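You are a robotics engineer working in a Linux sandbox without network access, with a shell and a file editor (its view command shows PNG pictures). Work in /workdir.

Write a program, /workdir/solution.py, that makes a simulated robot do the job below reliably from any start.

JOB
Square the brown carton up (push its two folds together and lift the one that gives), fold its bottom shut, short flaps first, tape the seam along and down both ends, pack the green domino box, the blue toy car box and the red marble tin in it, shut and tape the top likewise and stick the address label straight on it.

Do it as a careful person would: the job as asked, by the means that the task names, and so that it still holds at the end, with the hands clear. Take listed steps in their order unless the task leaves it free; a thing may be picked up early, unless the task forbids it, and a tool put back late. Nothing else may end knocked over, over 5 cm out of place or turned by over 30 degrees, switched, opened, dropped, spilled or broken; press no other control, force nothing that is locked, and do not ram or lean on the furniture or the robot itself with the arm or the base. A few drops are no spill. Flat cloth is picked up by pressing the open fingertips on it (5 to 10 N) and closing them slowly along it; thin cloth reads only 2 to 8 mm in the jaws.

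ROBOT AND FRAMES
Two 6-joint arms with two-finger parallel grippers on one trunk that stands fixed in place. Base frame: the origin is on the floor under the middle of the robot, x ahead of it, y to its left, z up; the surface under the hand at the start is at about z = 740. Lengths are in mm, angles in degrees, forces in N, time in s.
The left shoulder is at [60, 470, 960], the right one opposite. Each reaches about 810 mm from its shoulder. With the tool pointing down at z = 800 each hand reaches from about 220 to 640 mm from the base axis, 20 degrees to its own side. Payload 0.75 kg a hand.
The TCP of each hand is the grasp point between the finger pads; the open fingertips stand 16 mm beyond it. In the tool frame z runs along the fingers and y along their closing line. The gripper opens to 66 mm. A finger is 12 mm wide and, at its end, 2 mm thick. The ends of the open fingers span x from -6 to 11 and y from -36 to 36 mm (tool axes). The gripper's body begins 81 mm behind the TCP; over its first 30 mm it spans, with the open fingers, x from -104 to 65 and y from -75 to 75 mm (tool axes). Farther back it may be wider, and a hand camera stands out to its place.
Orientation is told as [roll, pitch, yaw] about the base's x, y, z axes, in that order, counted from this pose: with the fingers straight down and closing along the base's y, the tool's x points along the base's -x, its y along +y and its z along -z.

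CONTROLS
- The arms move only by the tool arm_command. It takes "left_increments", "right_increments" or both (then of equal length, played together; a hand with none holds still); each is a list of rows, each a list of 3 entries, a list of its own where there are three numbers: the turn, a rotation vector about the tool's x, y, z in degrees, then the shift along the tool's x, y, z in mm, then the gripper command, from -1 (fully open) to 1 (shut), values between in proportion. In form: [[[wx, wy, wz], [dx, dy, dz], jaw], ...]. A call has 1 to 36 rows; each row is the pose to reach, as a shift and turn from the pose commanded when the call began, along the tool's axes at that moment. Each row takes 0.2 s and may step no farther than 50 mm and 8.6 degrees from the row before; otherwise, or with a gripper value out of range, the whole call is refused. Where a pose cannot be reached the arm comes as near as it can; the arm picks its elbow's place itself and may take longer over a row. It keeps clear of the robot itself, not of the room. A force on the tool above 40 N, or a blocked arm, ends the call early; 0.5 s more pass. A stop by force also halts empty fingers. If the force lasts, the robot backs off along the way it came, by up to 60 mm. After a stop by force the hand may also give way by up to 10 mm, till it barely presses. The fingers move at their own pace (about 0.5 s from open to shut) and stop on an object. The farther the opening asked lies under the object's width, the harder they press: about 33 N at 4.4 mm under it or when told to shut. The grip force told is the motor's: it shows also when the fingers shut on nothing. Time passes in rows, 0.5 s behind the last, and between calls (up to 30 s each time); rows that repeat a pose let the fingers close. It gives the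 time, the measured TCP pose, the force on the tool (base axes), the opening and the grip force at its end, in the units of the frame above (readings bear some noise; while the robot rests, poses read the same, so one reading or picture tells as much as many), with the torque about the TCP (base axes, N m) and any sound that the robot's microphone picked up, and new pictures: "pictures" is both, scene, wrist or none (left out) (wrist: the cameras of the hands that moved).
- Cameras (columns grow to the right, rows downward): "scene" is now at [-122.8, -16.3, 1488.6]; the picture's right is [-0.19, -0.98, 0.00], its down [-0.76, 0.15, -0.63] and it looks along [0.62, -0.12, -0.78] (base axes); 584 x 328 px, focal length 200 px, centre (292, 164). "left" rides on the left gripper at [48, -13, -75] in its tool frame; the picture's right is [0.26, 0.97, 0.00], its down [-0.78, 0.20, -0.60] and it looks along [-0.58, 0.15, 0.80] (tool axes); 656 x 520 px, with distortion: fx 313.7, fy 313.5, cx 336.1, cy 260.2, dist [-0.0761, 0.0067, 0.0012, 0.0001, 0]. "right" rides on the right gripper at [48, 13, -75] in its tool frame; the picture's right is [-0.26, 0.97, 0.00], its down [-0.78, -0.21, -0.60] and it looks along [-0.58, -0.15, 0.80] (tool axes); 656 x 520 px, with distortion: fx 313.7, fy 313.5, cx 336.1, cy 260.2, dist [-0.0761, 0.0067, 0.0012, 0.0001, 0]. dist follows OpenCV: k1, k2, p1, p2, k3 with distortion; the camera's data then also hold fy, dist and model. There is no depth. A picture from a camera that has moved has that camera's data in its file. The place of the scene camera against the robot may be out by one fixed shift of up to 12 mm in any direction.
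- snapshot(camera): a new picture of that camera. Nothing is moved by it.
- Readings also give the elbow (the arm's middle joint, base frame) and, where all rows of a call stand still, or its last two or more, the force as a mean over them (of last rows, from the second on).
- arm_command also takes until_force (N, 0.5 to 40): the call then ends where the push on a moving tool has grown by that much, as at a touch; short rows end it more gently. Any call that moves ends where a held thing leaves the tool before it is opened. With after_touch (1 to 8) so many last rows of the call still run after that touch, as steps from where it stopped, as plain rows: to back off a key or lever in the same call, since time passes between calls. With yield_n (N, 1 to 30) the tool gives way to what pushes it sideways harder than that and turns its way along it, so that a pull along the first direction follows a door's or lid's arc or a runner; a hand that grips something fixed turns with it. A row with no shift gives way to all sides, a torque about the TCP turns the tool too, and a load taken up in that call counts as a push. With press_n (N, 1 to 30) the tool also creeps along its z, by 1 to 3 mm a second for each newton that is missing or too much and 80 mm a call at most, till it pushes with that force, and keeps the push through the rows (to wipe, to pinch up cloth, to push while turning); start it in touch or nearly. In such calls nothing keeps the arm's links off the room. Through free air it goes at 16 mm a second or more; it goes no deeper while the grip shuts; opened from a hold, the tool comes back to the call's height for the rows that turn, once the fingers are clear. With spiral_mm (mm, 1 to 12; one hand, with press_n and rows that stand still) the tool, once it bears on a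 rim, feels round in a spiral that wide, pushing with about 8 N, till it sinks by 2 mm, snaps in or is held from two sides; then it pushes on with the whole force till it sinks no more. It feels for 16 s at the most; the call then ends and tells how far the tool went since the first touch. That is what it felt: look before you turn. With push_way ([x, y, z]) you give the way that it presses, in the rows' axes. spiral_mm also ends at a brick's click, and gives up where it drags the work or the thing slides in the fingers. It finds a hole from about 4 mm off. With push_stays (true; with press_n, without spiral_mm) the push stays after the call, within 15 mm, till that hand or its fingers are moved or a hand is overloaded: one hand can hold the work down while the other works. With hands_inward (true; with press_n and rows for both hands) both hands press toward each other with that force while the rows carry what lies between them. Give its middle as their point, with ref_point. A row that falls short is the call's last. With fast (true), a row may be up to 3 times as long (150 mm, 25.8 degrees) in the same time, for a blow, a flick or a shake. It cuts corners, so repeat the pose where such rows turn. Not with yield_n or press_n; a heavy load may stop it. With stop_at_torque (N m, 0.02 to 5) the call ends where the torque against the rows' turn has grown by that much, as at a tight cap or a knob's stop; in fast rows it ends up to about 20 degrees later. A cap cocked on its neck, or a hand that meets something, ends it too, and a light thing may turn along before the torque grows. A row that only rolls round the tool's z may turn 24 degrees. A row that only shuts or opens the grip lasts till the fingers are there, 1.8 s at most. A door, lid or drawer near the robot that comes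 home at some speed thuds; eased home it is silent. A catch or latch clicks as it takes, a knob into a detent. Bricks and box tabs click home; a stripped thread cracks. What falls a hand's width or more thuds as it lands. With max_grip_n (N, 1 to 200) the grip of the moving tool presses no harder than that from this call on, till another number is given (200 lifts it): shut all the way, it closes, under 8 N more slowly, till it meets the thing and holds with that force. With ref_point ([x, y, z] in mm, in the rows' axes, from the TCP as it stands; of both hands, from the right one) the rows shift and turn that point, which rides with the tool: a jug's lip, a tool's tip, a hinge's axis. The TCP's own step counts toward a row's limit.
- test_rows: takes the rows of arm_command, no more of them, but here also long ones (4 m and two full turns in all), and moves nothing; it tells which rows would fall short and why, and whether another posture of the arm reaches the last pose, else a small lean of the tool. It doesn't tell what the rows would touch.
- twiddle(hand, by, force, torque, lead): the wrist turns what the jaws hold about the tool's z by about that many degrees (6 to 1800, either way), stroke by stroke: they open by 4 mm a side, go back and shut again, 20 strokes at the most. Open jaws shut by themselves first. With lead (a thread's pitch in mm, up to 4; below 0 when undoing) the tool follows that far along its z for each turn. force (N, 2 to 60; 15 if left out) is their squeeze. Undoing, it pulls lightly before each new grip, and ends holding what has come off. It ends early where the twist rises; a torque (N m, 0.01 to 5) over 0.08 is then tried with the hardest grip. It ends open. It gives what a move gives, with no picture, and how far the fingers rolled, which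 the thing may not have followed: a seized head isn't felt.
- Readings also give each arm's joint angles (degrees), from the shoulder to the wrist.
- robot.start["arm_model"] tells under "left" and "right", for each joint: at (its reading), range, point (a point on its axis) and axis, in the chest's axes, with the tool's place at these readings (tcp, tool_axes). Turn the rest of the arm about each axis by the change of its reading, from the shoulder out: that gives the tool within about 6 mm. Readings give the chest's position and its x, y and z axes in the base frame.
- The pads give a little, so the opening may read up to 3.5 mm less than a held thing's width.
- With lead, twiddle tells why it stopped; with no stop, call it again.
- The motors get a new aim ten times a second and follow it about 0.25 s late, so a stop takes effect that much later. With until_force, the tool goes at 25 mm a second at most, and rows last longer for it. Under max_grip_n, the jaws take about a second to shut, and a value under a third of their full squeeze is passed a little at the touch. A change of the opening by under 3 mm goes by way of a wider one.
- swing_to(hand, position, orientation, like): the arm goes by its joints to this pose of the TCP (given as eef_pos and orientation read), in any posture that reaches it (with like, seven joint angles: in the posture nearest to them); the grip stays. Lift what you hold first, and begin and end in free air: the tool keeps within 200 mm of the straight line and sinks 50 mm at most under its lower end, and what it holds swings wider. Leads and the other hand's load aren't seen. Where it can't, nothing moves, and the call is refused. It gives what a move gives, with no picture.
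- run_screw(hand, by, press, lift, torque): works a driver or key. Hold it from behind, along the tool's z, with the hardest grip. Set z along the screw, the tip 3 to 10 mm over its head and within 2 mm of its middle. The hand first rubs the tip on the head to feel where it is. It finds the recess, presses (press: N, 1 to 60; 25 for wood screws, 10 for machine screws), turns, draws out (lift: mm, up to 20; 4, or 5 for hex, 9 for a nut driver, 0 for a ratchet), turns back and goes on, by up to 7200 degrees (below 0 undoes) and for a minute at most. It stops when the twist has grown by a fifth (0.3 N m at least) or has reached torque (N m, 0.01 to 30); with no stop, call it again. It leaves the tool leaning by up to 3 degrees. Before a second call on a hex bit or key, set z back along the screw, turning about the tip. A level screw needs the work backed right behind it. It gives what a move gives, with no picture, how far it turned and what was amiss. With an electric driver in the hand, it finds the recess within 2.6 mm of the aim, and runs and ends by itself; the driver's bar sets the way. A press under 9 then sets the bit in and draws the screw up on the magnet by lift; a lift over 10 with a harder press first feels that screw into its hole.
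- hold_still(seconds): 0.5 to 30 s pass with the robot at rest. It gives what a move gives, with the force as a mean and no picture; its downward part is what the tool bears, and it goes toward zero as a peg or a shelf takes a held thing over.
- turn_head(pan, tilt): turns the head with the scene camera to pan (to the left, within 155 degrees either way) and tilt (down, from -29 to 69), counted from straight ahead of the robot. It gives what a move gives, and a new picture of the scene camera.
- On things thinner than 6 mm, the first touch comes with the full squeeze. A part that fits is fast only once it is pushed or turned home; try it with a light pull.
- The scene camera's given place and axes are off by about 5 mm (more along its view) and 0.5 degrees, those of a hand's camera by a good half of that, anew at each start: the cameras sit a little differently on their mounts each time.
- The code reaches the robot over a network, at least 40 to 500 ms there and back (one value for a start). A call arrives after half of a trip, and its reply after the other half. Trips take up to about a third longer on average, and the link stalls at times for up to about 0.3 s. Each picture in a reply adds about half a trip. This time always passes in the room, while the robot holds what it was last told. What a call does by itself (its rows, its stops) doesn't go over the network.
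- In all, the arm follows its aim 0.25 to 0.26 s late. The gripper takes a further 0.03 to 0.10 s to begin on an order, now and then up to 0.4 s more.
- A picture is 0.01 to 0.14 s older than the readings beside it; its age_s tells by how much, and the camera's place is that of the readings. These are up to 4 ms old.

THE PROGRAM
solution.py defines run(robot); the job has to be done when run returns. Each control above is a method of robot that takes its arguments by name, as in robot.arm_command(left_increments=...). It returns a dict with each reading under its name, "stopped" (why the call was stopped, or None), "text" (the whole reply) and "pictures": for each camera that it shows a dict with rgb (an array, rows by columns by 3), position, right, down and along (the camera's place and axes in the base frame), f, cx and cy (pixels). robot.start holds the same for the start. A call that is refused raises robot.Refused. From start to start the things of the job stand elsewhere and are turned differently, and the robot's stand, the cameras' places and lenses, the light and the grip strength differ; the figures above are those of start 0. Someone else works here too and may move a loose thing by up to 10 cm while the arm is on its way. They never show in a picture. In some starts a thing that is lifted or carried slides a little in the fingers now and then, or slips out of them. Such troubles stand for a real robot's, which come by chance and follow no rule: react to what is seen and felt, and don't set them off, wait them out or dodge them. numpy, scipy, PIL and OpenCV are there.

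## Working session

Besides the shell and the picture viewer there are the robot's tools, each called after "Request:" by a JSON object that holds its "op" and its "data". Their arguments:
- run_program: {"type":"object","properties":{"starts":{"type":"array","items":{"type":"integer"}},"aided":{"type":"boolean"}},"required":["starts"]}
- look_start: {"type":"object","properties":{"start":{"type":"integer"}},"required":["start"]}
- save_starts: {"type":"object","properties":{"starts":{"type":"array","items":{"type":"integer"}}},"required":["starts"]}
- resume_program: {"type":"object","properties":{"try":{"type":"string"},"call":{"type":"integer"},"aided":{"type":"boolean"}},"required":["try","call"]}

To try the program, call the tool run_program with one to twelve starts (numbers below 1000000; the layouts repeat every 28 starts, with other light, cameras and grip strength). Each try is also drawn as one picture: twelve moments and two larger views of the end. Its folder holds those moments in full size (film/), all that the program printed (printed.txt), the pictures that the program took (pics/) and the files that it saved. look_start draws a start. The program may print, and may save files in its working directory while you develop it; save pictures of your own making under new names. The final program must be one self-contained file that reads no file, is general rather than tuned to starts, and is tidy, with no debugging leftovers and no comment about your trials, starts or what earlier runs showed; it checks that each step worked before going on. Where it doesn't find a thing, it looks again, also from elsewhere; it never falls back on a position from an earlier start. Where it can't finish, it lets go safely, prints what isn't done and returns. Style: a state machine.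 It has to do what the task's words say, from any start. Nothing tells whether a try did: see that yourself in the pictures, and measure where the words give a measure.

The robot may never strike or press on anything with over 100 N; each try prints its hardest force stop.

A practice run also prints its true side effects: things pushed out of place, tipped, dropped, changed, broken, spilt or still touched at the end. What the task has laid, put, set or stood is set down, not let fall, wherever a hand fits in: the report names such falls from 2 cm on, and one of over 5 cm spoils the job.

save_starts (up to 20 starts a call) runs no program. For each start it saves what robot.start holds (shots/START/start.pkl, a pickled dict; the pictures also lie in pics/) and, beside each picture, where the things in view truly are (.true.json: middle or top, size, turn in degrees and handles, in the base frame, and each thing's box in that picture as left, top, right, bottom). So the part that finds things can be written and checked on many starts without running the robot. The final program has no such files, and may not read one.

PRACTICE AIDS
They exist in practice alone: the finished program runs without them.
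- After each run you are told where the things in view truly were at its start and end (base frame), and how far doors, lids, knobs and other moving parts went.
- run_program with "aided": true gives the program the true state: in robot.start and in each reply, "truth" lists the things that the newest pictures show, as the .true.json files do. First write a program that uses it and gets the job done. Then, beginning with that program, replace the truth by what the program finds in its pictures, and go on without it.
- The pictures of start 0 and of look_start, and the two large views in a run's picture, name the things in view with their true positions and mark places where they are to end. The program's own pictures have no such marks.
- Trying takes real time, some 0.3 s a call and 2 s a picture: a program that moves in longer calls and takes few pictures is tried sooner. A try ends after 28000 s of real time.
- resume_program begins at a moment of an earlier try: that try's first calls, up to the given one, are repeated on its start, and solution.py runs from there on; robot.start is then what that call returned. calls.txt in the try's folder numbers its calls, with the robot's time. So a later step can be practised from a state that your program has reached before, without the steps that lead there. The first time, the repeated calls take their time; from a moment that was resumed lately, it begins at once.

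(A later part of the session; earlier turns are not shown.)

```bash
cd /workdir; ls; wc -l src/*.py; cat src/h_job.py
```

```text
L
__pycache__
dev
pics
runs
shots
solution.py
src
start0
tools
view
  213 src/a_geo.py
  104 src/b_route.py
  274 src/c_rig.py
   97 src/d_cam.py
  151 src/e_calib.py
  188 src/f_things.py
  190 src/g_bench.py
  542 src/h_job.py
   27 src/y_run.py
 1786 total

# ---------------------------------------------------------------- the job

ALL_LOOSE_THINGS = lattice((0, 1000), (-800, 800), (0, 825))

# How a thing goes into the carton: the hand's lean and its grip along the thing, the thing's place along the
# carton, and its sideways tilt on entering and on landing. The tilt keeps the wide gripper between the flaps.
# All goes to the near end, so that the far flap can be folded right in.
Packing = namedtuple("Packing", "thing arm lean grip along entering landing")


class Job(Bench):
    """The state machine. Each state acts, checks what came of it, and gives the next state."""

    def __init__(self, robot):
        super().__init__(robot)
        self.carton = Thing("carton", lying_carton, ["brown"], angles=[2])
        self.gun = Thing("tape gun", tape_gun, ["red", "orange"], width=22,
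                         unseen=np.vstack([drum(*ROLLER[:2], 13, 0, 58), lattice((-10,), (-40, 0), (5, 53))]))
        self.label = Thing("label", label, ["white"], yaws=range(-130, -45, 10),
                           unseen=lattice((-60, 60), (-27, 92), (0, 75)))
        dominoes = Thing("domino box", partial(cuboid, 140, 50, 36), ["green"], ["white"], width=49)
        car = Thing("toy car box", partial(cuboid, 110, 45, 40), ["blue"], ["white", "yellow"], width=44)
        marbles = Thing("marble tin", tin, ["red", "white"], width=55)
        self.things = [self.carton, self.gun, dominoes, car, self.label, marbles]
        self.to_pack = [Packing(dominoes, self.left, 15, 18, -30, -27, -27),
                        Packing(car, self.left, 20, 15, -11, 15, 3),
                        Packing(marbles, self.right, -22, 0, -82, 22, 22)]
        self.carton.yaws = self.label.yaws
        self.doubts = [20]                  # how far the carton's angles may be from what is expected
        self.crease = BOTTOM_UP
        self.folding_place = None           # where both hands reach the carton's ends from above
        self.work_place = None              # where they reach its long walls, and inside
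        self.failed = None                  # the state to take up again after recovering
        self.attempt = 0                    # how often the present step has been tried before

    # ------------------------------------------------------------ getting to know the cell

    def calibrate(self):
        self.fences = [ALL_LOOSE_THINGS]
        self.park()
        views = [View(self.picture(), None, None)]
        for arm in self.arms:
            for q in CALIBRATION_VIEWS:
                self.travel(arm, q)
                views.append(View(self.picture(arm), arm, arm.q))
            self.park(arm)
        shared = adjust_bundle(self, views)
        for owner, arm in ((self, None), (self.left, self.left), (self.right, self.right)):
            cameras = [view.camera for view in views if view.arm is arm]
            owner.table_colour = table_colour(cameras)
            for camera in cameras:
                camera.table_colour = owner.table_colour
        level(self, [view.camera for view in views[1:]])
        if np.sum(shared[1:] < 15) > 4:
            raise Trouble("the cameras share too little to be calibrated")
        return "survey"

    def survey(self):
        scene = self.picture()
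        for thing in self.things:
            self.find(thing, scene)
        self.fences = []
        ahead = max(table_edge(scene) + 112, 390)
        self.folding_place, self.work_place = place(ahead - 15, -60, -90), place(ahead, -60, -36)
        self.look_at_carton()
        return "lift_fold"

    def expect(self, pose, *angles):
        self.carton.pose, self.carton.angles = pose, V(*angles)

    def look_at_carton(self):
        """Measure the carton's pose and angles from both sides."""
        for offset in (V(-80, 230, 330), V(-30, 180, 380), V(-140, 260, 300)):
            cameras = [self.view(arm, self.carton.middle, offset * V(1, SIDE[arm.side], 1)) for arm in self.free_arms]
            if self.confirm(self.carton, cameras + [self.picture()], on_table(25, 12, *self.doubts), coarsest=32):
                return
            self.carton.yaws = self.carton.pose.yaw + np.arange(-80, 81, 10)
            self.find(self.carton)
        raise Trouble("the carton is not as expected")

    def approach(self, stages, jaw):
        """Bring hands to the first of the stages that they are to pass, and see that the carton has stayed put."""
        for arm in stages[0]:
            self.travel(arm, *(stage[arm] for stage in stages), jaw=jaw)
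        self.settle(*stages[0])
        self.check_carton()

    def check_carton(self):
        if self.has_moved(self.carton, self.picture(), 16):
            raise Trouble("the carton has been moved")

    # ------------------------------------------------------------ squaring the carton

    def squaring(self):
        """Where the tube is to lie at each angle. It slides along as it opens, so that the left hand has room to lean."""
        first, start = self.carton.pose, self.carton.angles[0]

        def tube(slide, angle):
            return first.shifted(slide * WIDTH * (cosd(start) - cosd(min(angle, 88))), 0, 0)

        slide = self.roomiest((0.75, 0.6, 0.45, 0.3), lambda s: [{self.left: self.behind_fold(tube(s, 88), 88)}], self.carton)
        return partial(tube, slide if start < 60 else 0)

    def behind_fold(self, tube, angle, away=0, across=0):
        """The left hand against the fold that stays on the table, leaning clear of the rising wall."""
        lean, rise = np.interp(angle, (30, 60, 88), (14, 26, 50)), np.interp(angle, (25, 50), (-3, 6))
        tips = (-LENGTH / 2 - 6 * cosd(lean) - away, across, 11 * sind(lean) + rise)
        return within_reach("left", hand(tube, tips, slant(lean, 1, 0), (-1, 0, 0)))

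    def lift_fold(self):
        """Push the two folds together and lift the one that gives, far enough for the creases to take a set."""
        if self.carton.angles[0] > 11:
            return "square"
        left, right, along, tube = self.left, self.right, self.carton.pose.R[:, 0], self.squaring()

        def against_fold(arm, angle, away, across):
            if arm is left:
                return self.behind_fold(tube(angle), angle, away, across)
            fold = (LENGTH / 2 + WIDTH * cosd(angle) + CARD * sind(angle) + 6 + away, across, max(WIDTH * sind(angle) - 5, 1))
            return hand(tube(angle), fold, slant(14, -1, 0), (1, 0, 0))

        spots = {arm: self.roomiest((0, 15, -15, 30, -30), lambda across: [{arm: against_fold(arm, 0, 8, across)}],
                                    self.carton, enough=0) for arm in self.arms}

        def hands(angle, away=0, rise=0):
            return {arm: against_fold(arm, angle, away, spots[arm]) + rise * UP for arm in self.arms}

        def bend(*stages):
            for angle, force in stages:
                self.move(hands(angle), step=6, spin=3, push={left: force * along, right: -force * along})

        for arm in self.arms:
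            self.travel(arm, hands(0, 8, 70)[arm], hands(0)[arm], hands(80)[arm], jaw=SHUT)
        self.move(hands(0, 8, 22))
        self.settle(left, right, within=1.5)
        self.check_carton()
        self.move([hands(0, 8), hands(0)], step=5)
        self.press({left: 29 * along, right: -29 * along}, rows=8)
        span = norm(right.tips - left.tips)
        bend((9, 29), (18, 22), (25, 16), (32, 12))
        rest = 18 if span - norm(right.tips - left.tips) > 7 else 0
        if rest:
            bend((40, 9), (55, 6), (70, 4), (80, 3), (65, 3), (50, 2), (35, 1), (18, 0))
        else:
            bend((18, 8), (0, 0))
        self.move([hands(rest, 10), hands(rest, 12, 70)], step=10)
        self.expect(tube(rest), rest + 2)
        self.look_at_carton()
        if self.carton.angles[0] <= 11:
            raise Trouble("the fold did not give")
        return "square"

    def square(self):
        """Bend the tube on past square, twice, so that it springs back to square."""
        start = self.carton.angles[0]
        if start > 83:
            return "stand_up"
        if start <= 11:
            return "lift_fold"
        left, right, tube = self.left, self.right, self.squaring()

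        def corner(angle, depth, away=0):
            """The open right hand round the rising fold, its upper finger that deep in the top wall."""
            rise, wall = np.interp(angle, (90, 135), (45, 56)), V(cosd(angle), 0, sind(angle))
            fold = V(LENGTH / 2, 0, CARD) + WIDTH * wall + CARD * V(wall[2], 0, -wall[0])
            below = (66 * cosd(rise) + depth - CARD * (1 + wall[0])) / wall[2] if angle > 78 else np.interp(angle, (20, 78), (22, 46))
            lower = fold - below * (wall if angle > rise else V(cosd(rise), 0, sind(rise)))
            return hand(tube(angle), lower + V(away - 33 * sind(rise), 0, 33 * cosd(rise)), slant(90 - rise, -1, 0), (0, -1, 0))

        def holder(angle, away=0):
            return self.behind_fold(tube(angle), angle, away)

        most = 137 + 3 * self.attempt
        self.travel(right, corner(start, -10, 30) + 50 * UP, corner(start, 0), corner(most, 6), jaw=OPEN)
        self.travel(left, holder(start, 8) + 60 * UP, holder(start), holder(88), jaw=SHUT)
        self.move({left: holder(start, 8) + 15 * UP, right: corner(start, -10, 30)})
        self.settle(left, right)
        self.check_carton()
        self.move({left: [holder(start, 8), holder(start)], right: [corner(start, -10, 18), corner(start, -10)]}, step=6)
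        self.move([{left: holder(angle), right: corner(angle, 4)} for angle in np.linspace(start, 88, 12)], step=8, spin=4)
        self.expect(tube(88), 88)
        self.move({right: corner(90, 11)}, step=3)
        self.move({left: [left.goal.shifted(0, 0, -20), left.goal.shifted(0, 0, -110) + 40 * UP]}, step=12)
        self.park(left)
        for back in (90, 84):
            self.move({right: [corner(angle, np.interp(angle, (90, 115), (11, 6))) for angle in np.linspace(90, most, 12)]}, step=8)
            self.move({right: [corner(angle, 3 if back == 90 else -3) for angle in np.linspace(most, back, 12)]}, step=8)
        self.move({right: [corner(84, -15, 15), corner(84, -15, 60) + 40 * UP]}, step=10)
        self.look_at_carton()
        if self.carton.angles[0] <= 83:
            raise Trouble("the carton does not stay square")
        return "stand_up"

    # ------------------------------------------------------------ turning the carton between both hands

    def carry(self, hands, way):
        """Squeeze the carton between the hands, take it along a way of frames and tilts, and let go."""
        left, right = self.arms
        stages = [hands(*stop) for stop in way]

        def beside(stop, away, rise):
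            return {arm: pose + rise * UP for arm, pose in hands(*stop, away).items()}

        def squeeze(stage):
            inward = 8 * unit(stage[right].p - stage[left].p)
            return {left: inward, right: -inward}

        self.approach([beside(way[0], 28, 20)] + stages, jaw_for(42))
        self.move([beside(way[0], 12, 0), stages[0]], step=6)
        self.press(squeeze(stages[0]))
        if norm(right.pose.p - left.pose.p) < norm(stages[0][right].p - stages[0][left].p) - 12:
            raise Trouble("the carton is not between the hands")
        self.move(stages[1], step=7, spin=4)
        self.move(stages[2:-1], spin=5, push=squeeze(stages[-1]))
        self.move(stages[-1], step=5)
        self.press({left: NO_PUSH, right: NO_PUSH})
        self.move([beside(way[-1], 14, 8), beside(way[-1], 40, 70)], step=10)

    def stand_up(self):
        """Tip the tube onto its top end, so that the bottom flaps point up."""
        def hands(frame, tilt, away=0):
            return {arm: hand(frame, (end * (END + away + 6 * sind(tilt)), 0, 0), slant(90 - tilt, -end, 0), (0, 0, -1))
                    for arm, end in zip(self.arms, (-1, 1))}

        lying = self.carton.pose.shifted(0, -18, 88)
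        standing = self.folding_place @ Pose((0, 0, 152), Rx(-90))
        tilt = self.roomiest((30, 38, 22, 14), lambda t: [hands(lying, t, 28), hands(lying, t)], self.carton)
        turning = [((lying + 110 * UP).blend(standing + 46 * UP, t), 0) for t in np.linspace(0.2, 1, 5)]
        self.carry(hands, [(lying, tilt), (lying + 80 * UP, 0)] + turning + [(standing + 15 * UP, 0), (standing, 0)])
        self.carton.shape, self.doubts = partial(standing_carton, BOTTOM_UP), [5, 15, 15, 15, 15]
        self.expect(self.folding_place, 0, 0, 0, 0, 0)
        self.look_at_carton()
        return "fold_bottom_ends"

    def turn_over(self):
        """Roll the carton over between the hands, onto its taped bottom."""
        def hands(frame, tilt, away=0):
            return {arm: hand(frame @ Pose((0, 0, 0), Ry(twist)), (0, side * (FLANK + away + 6 * sind(abs(tilt))), 0),
                              slant(90 - tilt, 0, -side), UP) for arm, side, twist in zip(self.arms, (1, -1), (0, 15))}

        start, end = self.carton.pose + 116 * UP, self.work_place @ Pose((0, 0, 73), Ry(180))
        rolling = [(Pose(self.work_place.p + 222 * UP, Rz(-22) @ Ry(-angle)), 0) for angle in range(0, 181, 15)]
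        self.carry(hands, [(start, 38), (start + 30 * UP, 30)] + rolling + [(end + 15 * UP, -42), (end - 3 * UP, -42)])
        self.crease, self.carton.shape, self.doubts = UPRIGHT, partial(standing_carton, UPRIGHT), [0, 15, 15, 15, 15]
        self.expect(self.work_place, 0, 0, 0, 0, 0)
        self.look_at_carton()
        return "pack"

    # ------------------------------------------------------------ folding the flaps

    def over_end(self, frame, along, rise):
        """An open hand over an end of the carton, its fingers one behind the other along it."""
        return hand(frame, (along, 20, self.crease - 4 + rise), slant(15, 0, 1), (0, -1, 0))

    def behind_short_flap(self, end, angle, away=0):
        """The inner finger behind a short flap, so that the outer one stays outside the wall."""
        out = np.interp(angle, (0, 24, 90), (18, 4, 2)) + away
        along = END + 31.5 - 50 * sind(angle) + out * cosd(angle)
        return self.over_end(self.carton.pose, end * along, 50 * cosd(angle) + 2 * sind(angle))

    def pinch_ends(self, ends, goal=None):
        """Pinch short flaps against their walls: from there they spring back to level. Shift the carton by them."""
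        def hands(frame, along, rise):
            return {arm: self.over_end(frame, end * along, rise) for arm, end in ends.items()}

        start = self.carton.pose
        self.move(hands(start, END - 6, -30), jaws={arm: [jaw_for(14)] for arm in ends}, step=4, hold=2)
        if goal:
            self.move([hands(start.blend(goal, t), END - 6, -30) for t in np.linspace(0, 1, 13)[1:]])
            self.carton.pose = goal
        self.move(hands(self.carton.pose, END - 12, -30), jaws={arm: [jaw_for(40)] for arm in ends}, hold=1)
        self.move([hands(self.carton.pose, END - 12, 30), hands(self.carton.pose, END + 35, 70)], step=10)

    def behind_long_flap(self, arm, along, angle, away=0):
        side, (lean, half, x) = SIDE[arm.side], (28, 8, (0, -1, 0)) if arm is self.left else (35, 2, (-1, 0, 0))
        flap = self.carton.pose @ Pose((along, side * (FLANK - CARD / 2), self.crease), Rx(side * angle))
        tips = flap.at(0, side * (CARD / 2 + away + half * max(cosd(angle + lean), 0)), np.interp(angle, (45, 90), (56, 50)))
        return within_reach(arm.side, hand(self.carton.pose, self.carton.pose.local(tips), slant(lean, 0, -side), x))

    def fold_long(self, arms, along, start=0.0):
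        """Fold long flaps down with shut fingers, and keep them pressed."""
        arcs = [{arm: self.behind_long_flap(arm, along, angle) for arm in arms} for angle in np.linspace(start, 92, 11)]
        self.approach([{arm: self.behind_long_flap(arm, along, start, 25 + start / 2) for arm in arms}] + arcs, SHUT)
        self.move(arcs, step=10)
        self.press({arm: -14 * UP for arm in arms})
        self.expect(self.carton.pose, 0, 90, 90, *(90 if arm in arms else self.carton.angles[3 + (arm is self.left)]
                                                   for arm in (self.right, self.left)))
        if max(self.carton.pose.local(arm.tips)[2] for arm in arms) > self.crease + 16:
            raise Trouble("a long flap does not go down")

    def release_long(self, arms, along):
        arcs = [{arm: self.behind_long_flap(arm, along, angle, away) for arm in arms}
                for angle, away in ((85, 4), (60, 4), (35, 6), (30, 50))]
        self.move(arcs[0], push={arm: NO_PUSH for arm in arms})
        self.move(arcs[1:], step=12)

    def fold_bottom_ends(self):
        ends = {self.left: -1, self.right: 1}
        arcs = [{arm: self.behind_short_flap(end, angle) for arm, end in ends.items()} for angle in range(0, 127, 9)]
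        self.approach([{arm: self.behind_short_flap(end, 0, 20) for arm, end in ends.items()}] + arcs, OPEN)
        self.move(arcs, step=10)
        self.pinch_ends(ends, self.work_place)
        self.expect(self.work_place, 0, 40, 40, 0, 0)
        self.look_at_carton()
        if min(self.carton.angles[1:3]) < 30:
            raise Trouble("a short flap stands up again")
        self.carton.angles[1:3], self.doubts = 95, [3, 0, 0, 20, 20]
        return "fold_bottom_sides"

    def fold_bottom_sides(self):
        """Fold both long flaps at once, so that the light carton is not pushed away."""
        self.fold_long(self.arms, -30)
        self.release_long(self.arms, -30)
        self.check_folded()
        return "hold_shut"

    def check_folded(self):
        self.expect(self.carton.pose, 0, 90, 90, 44, 44)
        self.doubts = [3 * (self.crease == BOTTOM_UP), 0, 0, 20, 20]
        self.look_at_carton()
        if min(self.carton.angles[3:]) < 28:
            raise Trouble("a long flap stands up again")

    def fold_top(self):
        """The left hand holds the near flap down and steadies the carton, till a long flap lies over the short ones."""
        left, right = self.arms

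        def near(angle, away=0):
            flap = Pose((CARD / 2 - END, 65, self.crease - 4), Ry(angle))
            tips = flap.at(-CARD / 2 - away - 9 * abs(cosd(angle + 52)), 0, np.interp(angle, (30, 90), (52, 44)))
            return hand(self.carton.pose, tips, slant(52, 1, 0), (-1, 0, 0))

        arcs = [{left: near(min(angle, 104)), right: self.behind_short_flap(1, angle)} for angle in range(0, 127, 9)]
        self.approach([{left: near(0, 22), right: self.behind_short_flap(1, 0, 20)}] + arcs, OPEN)
        self.move(arcs[:11], step=10)
        self.move(arcs[11:], step=10, push={left: -5 * UP})
        self.pinch_ends({right: 1})
        self.grip({left: jaw_for(48)})
        self.expect(self.carton.pose, 0, 95, 95, *self.carton.angles[3:])
        self.fold_long([right], -60)
        self.grip({left: OPEN})
        self.move({left: left.goal.shifted(0, 0, -85)}, step=12, push={left: NO_PUSH})
        self.fold_long([left], -60)
        self.release_long(self.arms, -60)
        self.check_folded()
        return "hold_shut"

    # ------------------------------------------------------------ taping

    def hold_shut(self):
        """The right hand presses its long flap flat, and the left one takes both over, astride the seam."""
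        left, right = self.arms

        def astride(across, rise, lean):
            return hand(self.carton.pose, (-75, across, self.crease + rise), slant(lean, 1, 0), (-1, 0, 0))

        self.locate(self.gun, right)
        self.fold_long([right], 30, self.carton.angles[3])
        self.travel(left, astride(16, 100, 25), astride(0, 0, 34), jaw=OPEN)
        self.settle(left)
        self.move({left: [astride(16, 45, 30), astride(0, 4, 34)]}, step=8, push={left: -8 * UP})
        self.press({left: -22 * UP}, rows=4)
        self.move({right: right.goal.shifted(0, 0, -70)}, step=12, push={right: NO_PUSH})
        self.expect(self.carton.pose, self.carton.angles[0], 90, 90, 85, 85)
        self.look_at_carton()
        if self.carton.pose.local(left.tips)[2] > self.crease + 16 or min(self.carton.angles[3:]) < 60:
            raise Trouble("the flaps are not held down")
        self.carton.angles[3:] = 90
        return "fetch_gun"

    def fetch_gun(self):
        self.pick_up(self.right, self.gun, [hand(ORIGIN, (-28, -17, 7), slant(36, 1, 0), (1, 0, 0))], 44, GUN_WEIGHT)
        return "tape"

    def tape(self):
        """Roll tape up the far wall, along the seam and down the near wall, and cut it by pitching the gun."""
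        left, right, carton = self.left, self.right, self.carton.pose
        top, wall = self.crease + CARD / 2, END + ROLLER_RADIUS
        foot = max(top - 62, 52)

        def tool(along, height, pitch):
            return carton @ Pose((along, 0, height), Ry(pitch) @ Rx(90)) @ Pose(-ROLLER) @ right.hold.inv()

        def roll(along, height, pitch, push_along, push_up, **options):
            """Take the roller there while it pushes. Gives where it has got to."""
            push = carton.R @ V(push_along, 0, push_up + GUN_WEIGHT)
            self.move({right: tool(along, height, pitch)}, push={right: push}, **{"step": 6, "spin": 4, **options})
            return carton.local(self.gun.pose.at(ROLLER))[::2]

        self.travel(right, tool(wall + 25, top + 30, 135), tool(wall, foot, 135), tool(wall, top, 120), tool(0, top, 90),
                    tool(-wall, top, 38), tool(-wall, foot, 28))
        self.check_hold(right)
        roll(wall + 25, foot + 20, 135, 0, 0, step=25)
        roll(wall, foot + 20, 135, 0, 0)
        far, _ = roll(wall, foot + 20, 135, -8, 0, hold=2)
        roll(far, foot - 2, 135, -8, -3, hold=1)
        roll(far, foot + 18, 135, -8, 3)
        roll(far, top - 5, 135, -8, 3)
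        for extra in (2, 7, 12, 17):
            if roll(far - 3, top + ROLLER_RADIUS + extra, 135, -6, 3)[1] > top + ROLLER_RADIUS - 4:
                break
        roll(END - 14, top + ROLLER_RADIUS + 1, 120, -3, -7)
        _, height = roll(80, top + ROLLER_RADIUS, 100, -3, -10)
        roll(15, height, 95, -3, -10)
        self.hold_aside()
        roll(-50, height, 85, -3, -10)
        roll(10 - END, height, 60, -3, -10)
        for extra in (2, 7, 12, 17):
            if roll(-wall - extra, height - 3, 38, -3, -8)[0] < 4 - wall:
                break
        roll(-wall - 1, top - 14, 26, 5, -3)
        near, _ = roll(-wall, top - 30, 28, 8, -3)
        roll(near, foot + 2, 32, 8, -3, hold=1)
        roll(near, foot, 40, 6, 0, spin=3)
        roll(near, foot, 58, 6, 0, spin=2)
        roll(-wall - 24, foot + 2, 55, 0, 0)
        self.move({right: tool(-wall - 34, top + 60, 55)})
        self.press({left: NO_PUSH}, rows=2)
        self.move({left: left.goal.shifted(0, 0, -80)})
        self.put_back(right)
        return "check_tape"

    def hold_aside(self):
        """Move the left hand out of the gun's way, and let it hold the carton from beside the tape."""
        left = self.left
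        beside = hand(self.carton.pose, (-30, 69, self.crease + 4), slant(42, cosd(50), -sind(50)), (-cosd(50), sind(50), 0))
        self.press({left: NO_PUSH}, rows=2)
        self.move({left: left.goal + 25 * UP}, jaws={left: [SHUT]})
        self.move({left: [beside + 23 * UP, beside]})
        self.press({left: -22 * UP})

    def check_tape(self):
        """The flaps have to stay flat, and tape has to show on the seam and down both walls."""
        self.look_at_carton()
        carton, top = self.carton.pose, self.crease + CARD / 2
        shares = []
        for end in (-1, 1):
            eye = carton.R @ V(90 * end, -70, 160)
            camera = self.view(self.right, carton.at(end * END, 0, top - 10), eye)
            shares += [camera.share("orange", carton.at(lattice(xs, np.linspace(-12, 12, 7), zs)))[0]
                       for xs, zs in (([end * END], top - np.linspace(8, 32, 7)), (end * np.linspace(20, 110, 16), [top]))]
        if min(self.carton.angles[3:]) < 70 or min(shares) < 0.5:
            print("The seam is not taped.")
            return "hold_shut"
        self.carton.angles[3:], self.doubts = 90, [0] * 5
        return "turn_over" if self.crease == BOTTOM_UP else "stick_label"

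    # ------------------------------------------------------------ packing

    def pack(self):
        thing, arm, lean, grip, along, entering, landing = self.to_pack[0]
        size = np.ptp(thing.points, axis=0)
        grasps = [hand(Pose((0, 0, size[2]), Rz(yaw)), (grip, 0, -16), slant(lean, 1, 0), (-1, 0, 0))
                  for yaw in (range(0, 360, 20) if size[0] < 66 else (0, 180))]
        self.pick_up(arm, thing, grasps, 66, 1.5)
        carton, (right_flap, left_flap) = self.carton.pose, self.carton.angles[3:]
        between_flaps = FLAP / 2 * (sind(right_flap) - sind(left_flap)) + (0, 4, -4, 7)[self.attempt % 4]

        def lowered(height):
            """The tool when the thing is that far above the carton's floor."""
            tilt = np.interp(height, (8, 55), (landing, entering))
            tool = Pose((0, 0, 0), Rx(tilt) @ axes(slant(lean, 1, 0), x=V(-1, 0, 0)))
            load = tool.at(arm.load)
            return carton @ (tool + V(along - load[:, 0].mean(), between_flaps - tool.at(0, 0, -75)[1],
                                      2 * CARD + height - load[:, 2].min()))

        self.travel(arm, within_reach(arm.side, lowered(215)), lowered(150), lowered(0))
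        self.check_hold(arm)
        self.settle(arm)
        self.check_carton()
        self.move({arm: within_reach(arm.side, lowered(150))}, step=15)
        self.settle(arm)
        heights = [110, 85, 60, 35, 10]
        for i, height in enumerate(heights):
            self.move({arm: lowered(height)}, step=10)
            if arm.pose.p[2] - arm.goal.p[2] > 13:
                self.move({arm: [within_reach(arm.side, lowered(h)) for h in heights[i::-1] + [150, 215]]}, step=15)
                raise Trouble("something is in the way of the %s" % thing.name)
        self.move({arm: lowered(-1)}, step=4, push={arm: NO_PUSH})
        way_out = [arm.goal.shifted(0, 0, -18)] + [within_reach(arm.side, lowered(h)) for h in (55, 110, 150, 190)]
        self.let_go(arm)
        self.move({arm: way_out}, step=12)
        return "check_packed"

    def check_packed(self):
        thing, arm = self.to_pack[0][:2]
        self.things.remove(thing)
        self.to_pack.pop(0)
        self.look_at_carton()
        return "pack" if self.to_pack else "fold_top"

    # ------------------------------------------------------------ the label

    def stick_label(self):
        """Pinch the label's free edge, peel it off, lay its other edge on the carton and press it on."""
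        left, right, sticker = self.left, self.right, self.label

        def pinch(frame, twist, back=0):
            tool = Pose((0, -36, 72), Rx(-25) @ Rz(twist) @ axes(V(0, 1, 0), x=V(1, 0, 0)))
            return frame @ tool.shifted(0, 0, -16 - back)

        def presser(along, rise):
            return hand(top, (along, 0, rise), slant(20, -0.9, 0.44), (-1, 0, 0))

        top = self.carton.pose.shifted(0, -8, self.crease + CARD / 2)
        laid = top @ Pose((8, 0, 36 - 72), Rz(-90))
        self.locate(sticker, left)
        feeder = sticker.pose
        twist = self.roomiest((0, 10, -10, 18, -18, 26, -26, 34, -34),
                              lambda t: [{left: pinch(feeder, t, back)} for back in (45, 0)], sticker, enough=24)
        self.travel(left, pinch(feeder, twist, 45), pinch(feeder, twist), jaw=jaw_for(30))
        self.settle(left, within=1.5)
        self.move({left: pinch(feeder, twist)}, step=6)
        self.settle(left, within=1.5)
        self.grip({left: SHUT})
        self.move({left: pinch(feeder.shifted(0, 0, 15), twist)}, step=3)
        self.move({left: pinch(feeder.shifted(0, -15, 45), twist)}, step=5)
        self.move({left: pinch(feeder.shifted(0, -45, 120), twist)}, step=10)
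        self.travel(left, pinch(laid + 75 * UP, twist), pinch(laid, twist))
        self.move({left: pinch(laid + 20 * UP, twist)}, step=10)
        self.settle(left, within=1.5)
        self.move({left: pinch(laid, twist)}, step=4)
        self.travel(right, presser(32, 35), presser(32, 0), jaw=jaw_for(50))
        self.move({right: presser(32, 1)}, step=6)
        self.press({right: -8 * UP})
        self.move({left: left.goal + 5 * UP}, jaws={left: [jaw_for(12)]}, hold=2)
        self.move({left: pinch(laid + 5 * UP, twist, 30)}, step=4)
        self.move({left: left.goal.shifted(0, 0, -40) + 70 * UP})
        self.park(left)
        for along in (0, -34):
            self.move({right: [right.goal + 30 * UP, presser(along, 30)]}, push={right: NO_PUSH})
            self.move({right: presser(along, 1)}, step=6)
            self.press({right: -8 * UP})
        self.move({right: right.goal + 60 * UP}, push={right: NO_PUSH})
        return "check_label"

    def check_label(self):
        top = self.carton.pose.shifted(0, -8, self.crease + CARD / 2)
        camera = self.view(self.right, top.p, V(-20, -40, 220))
        self.park()
        return "done"
```

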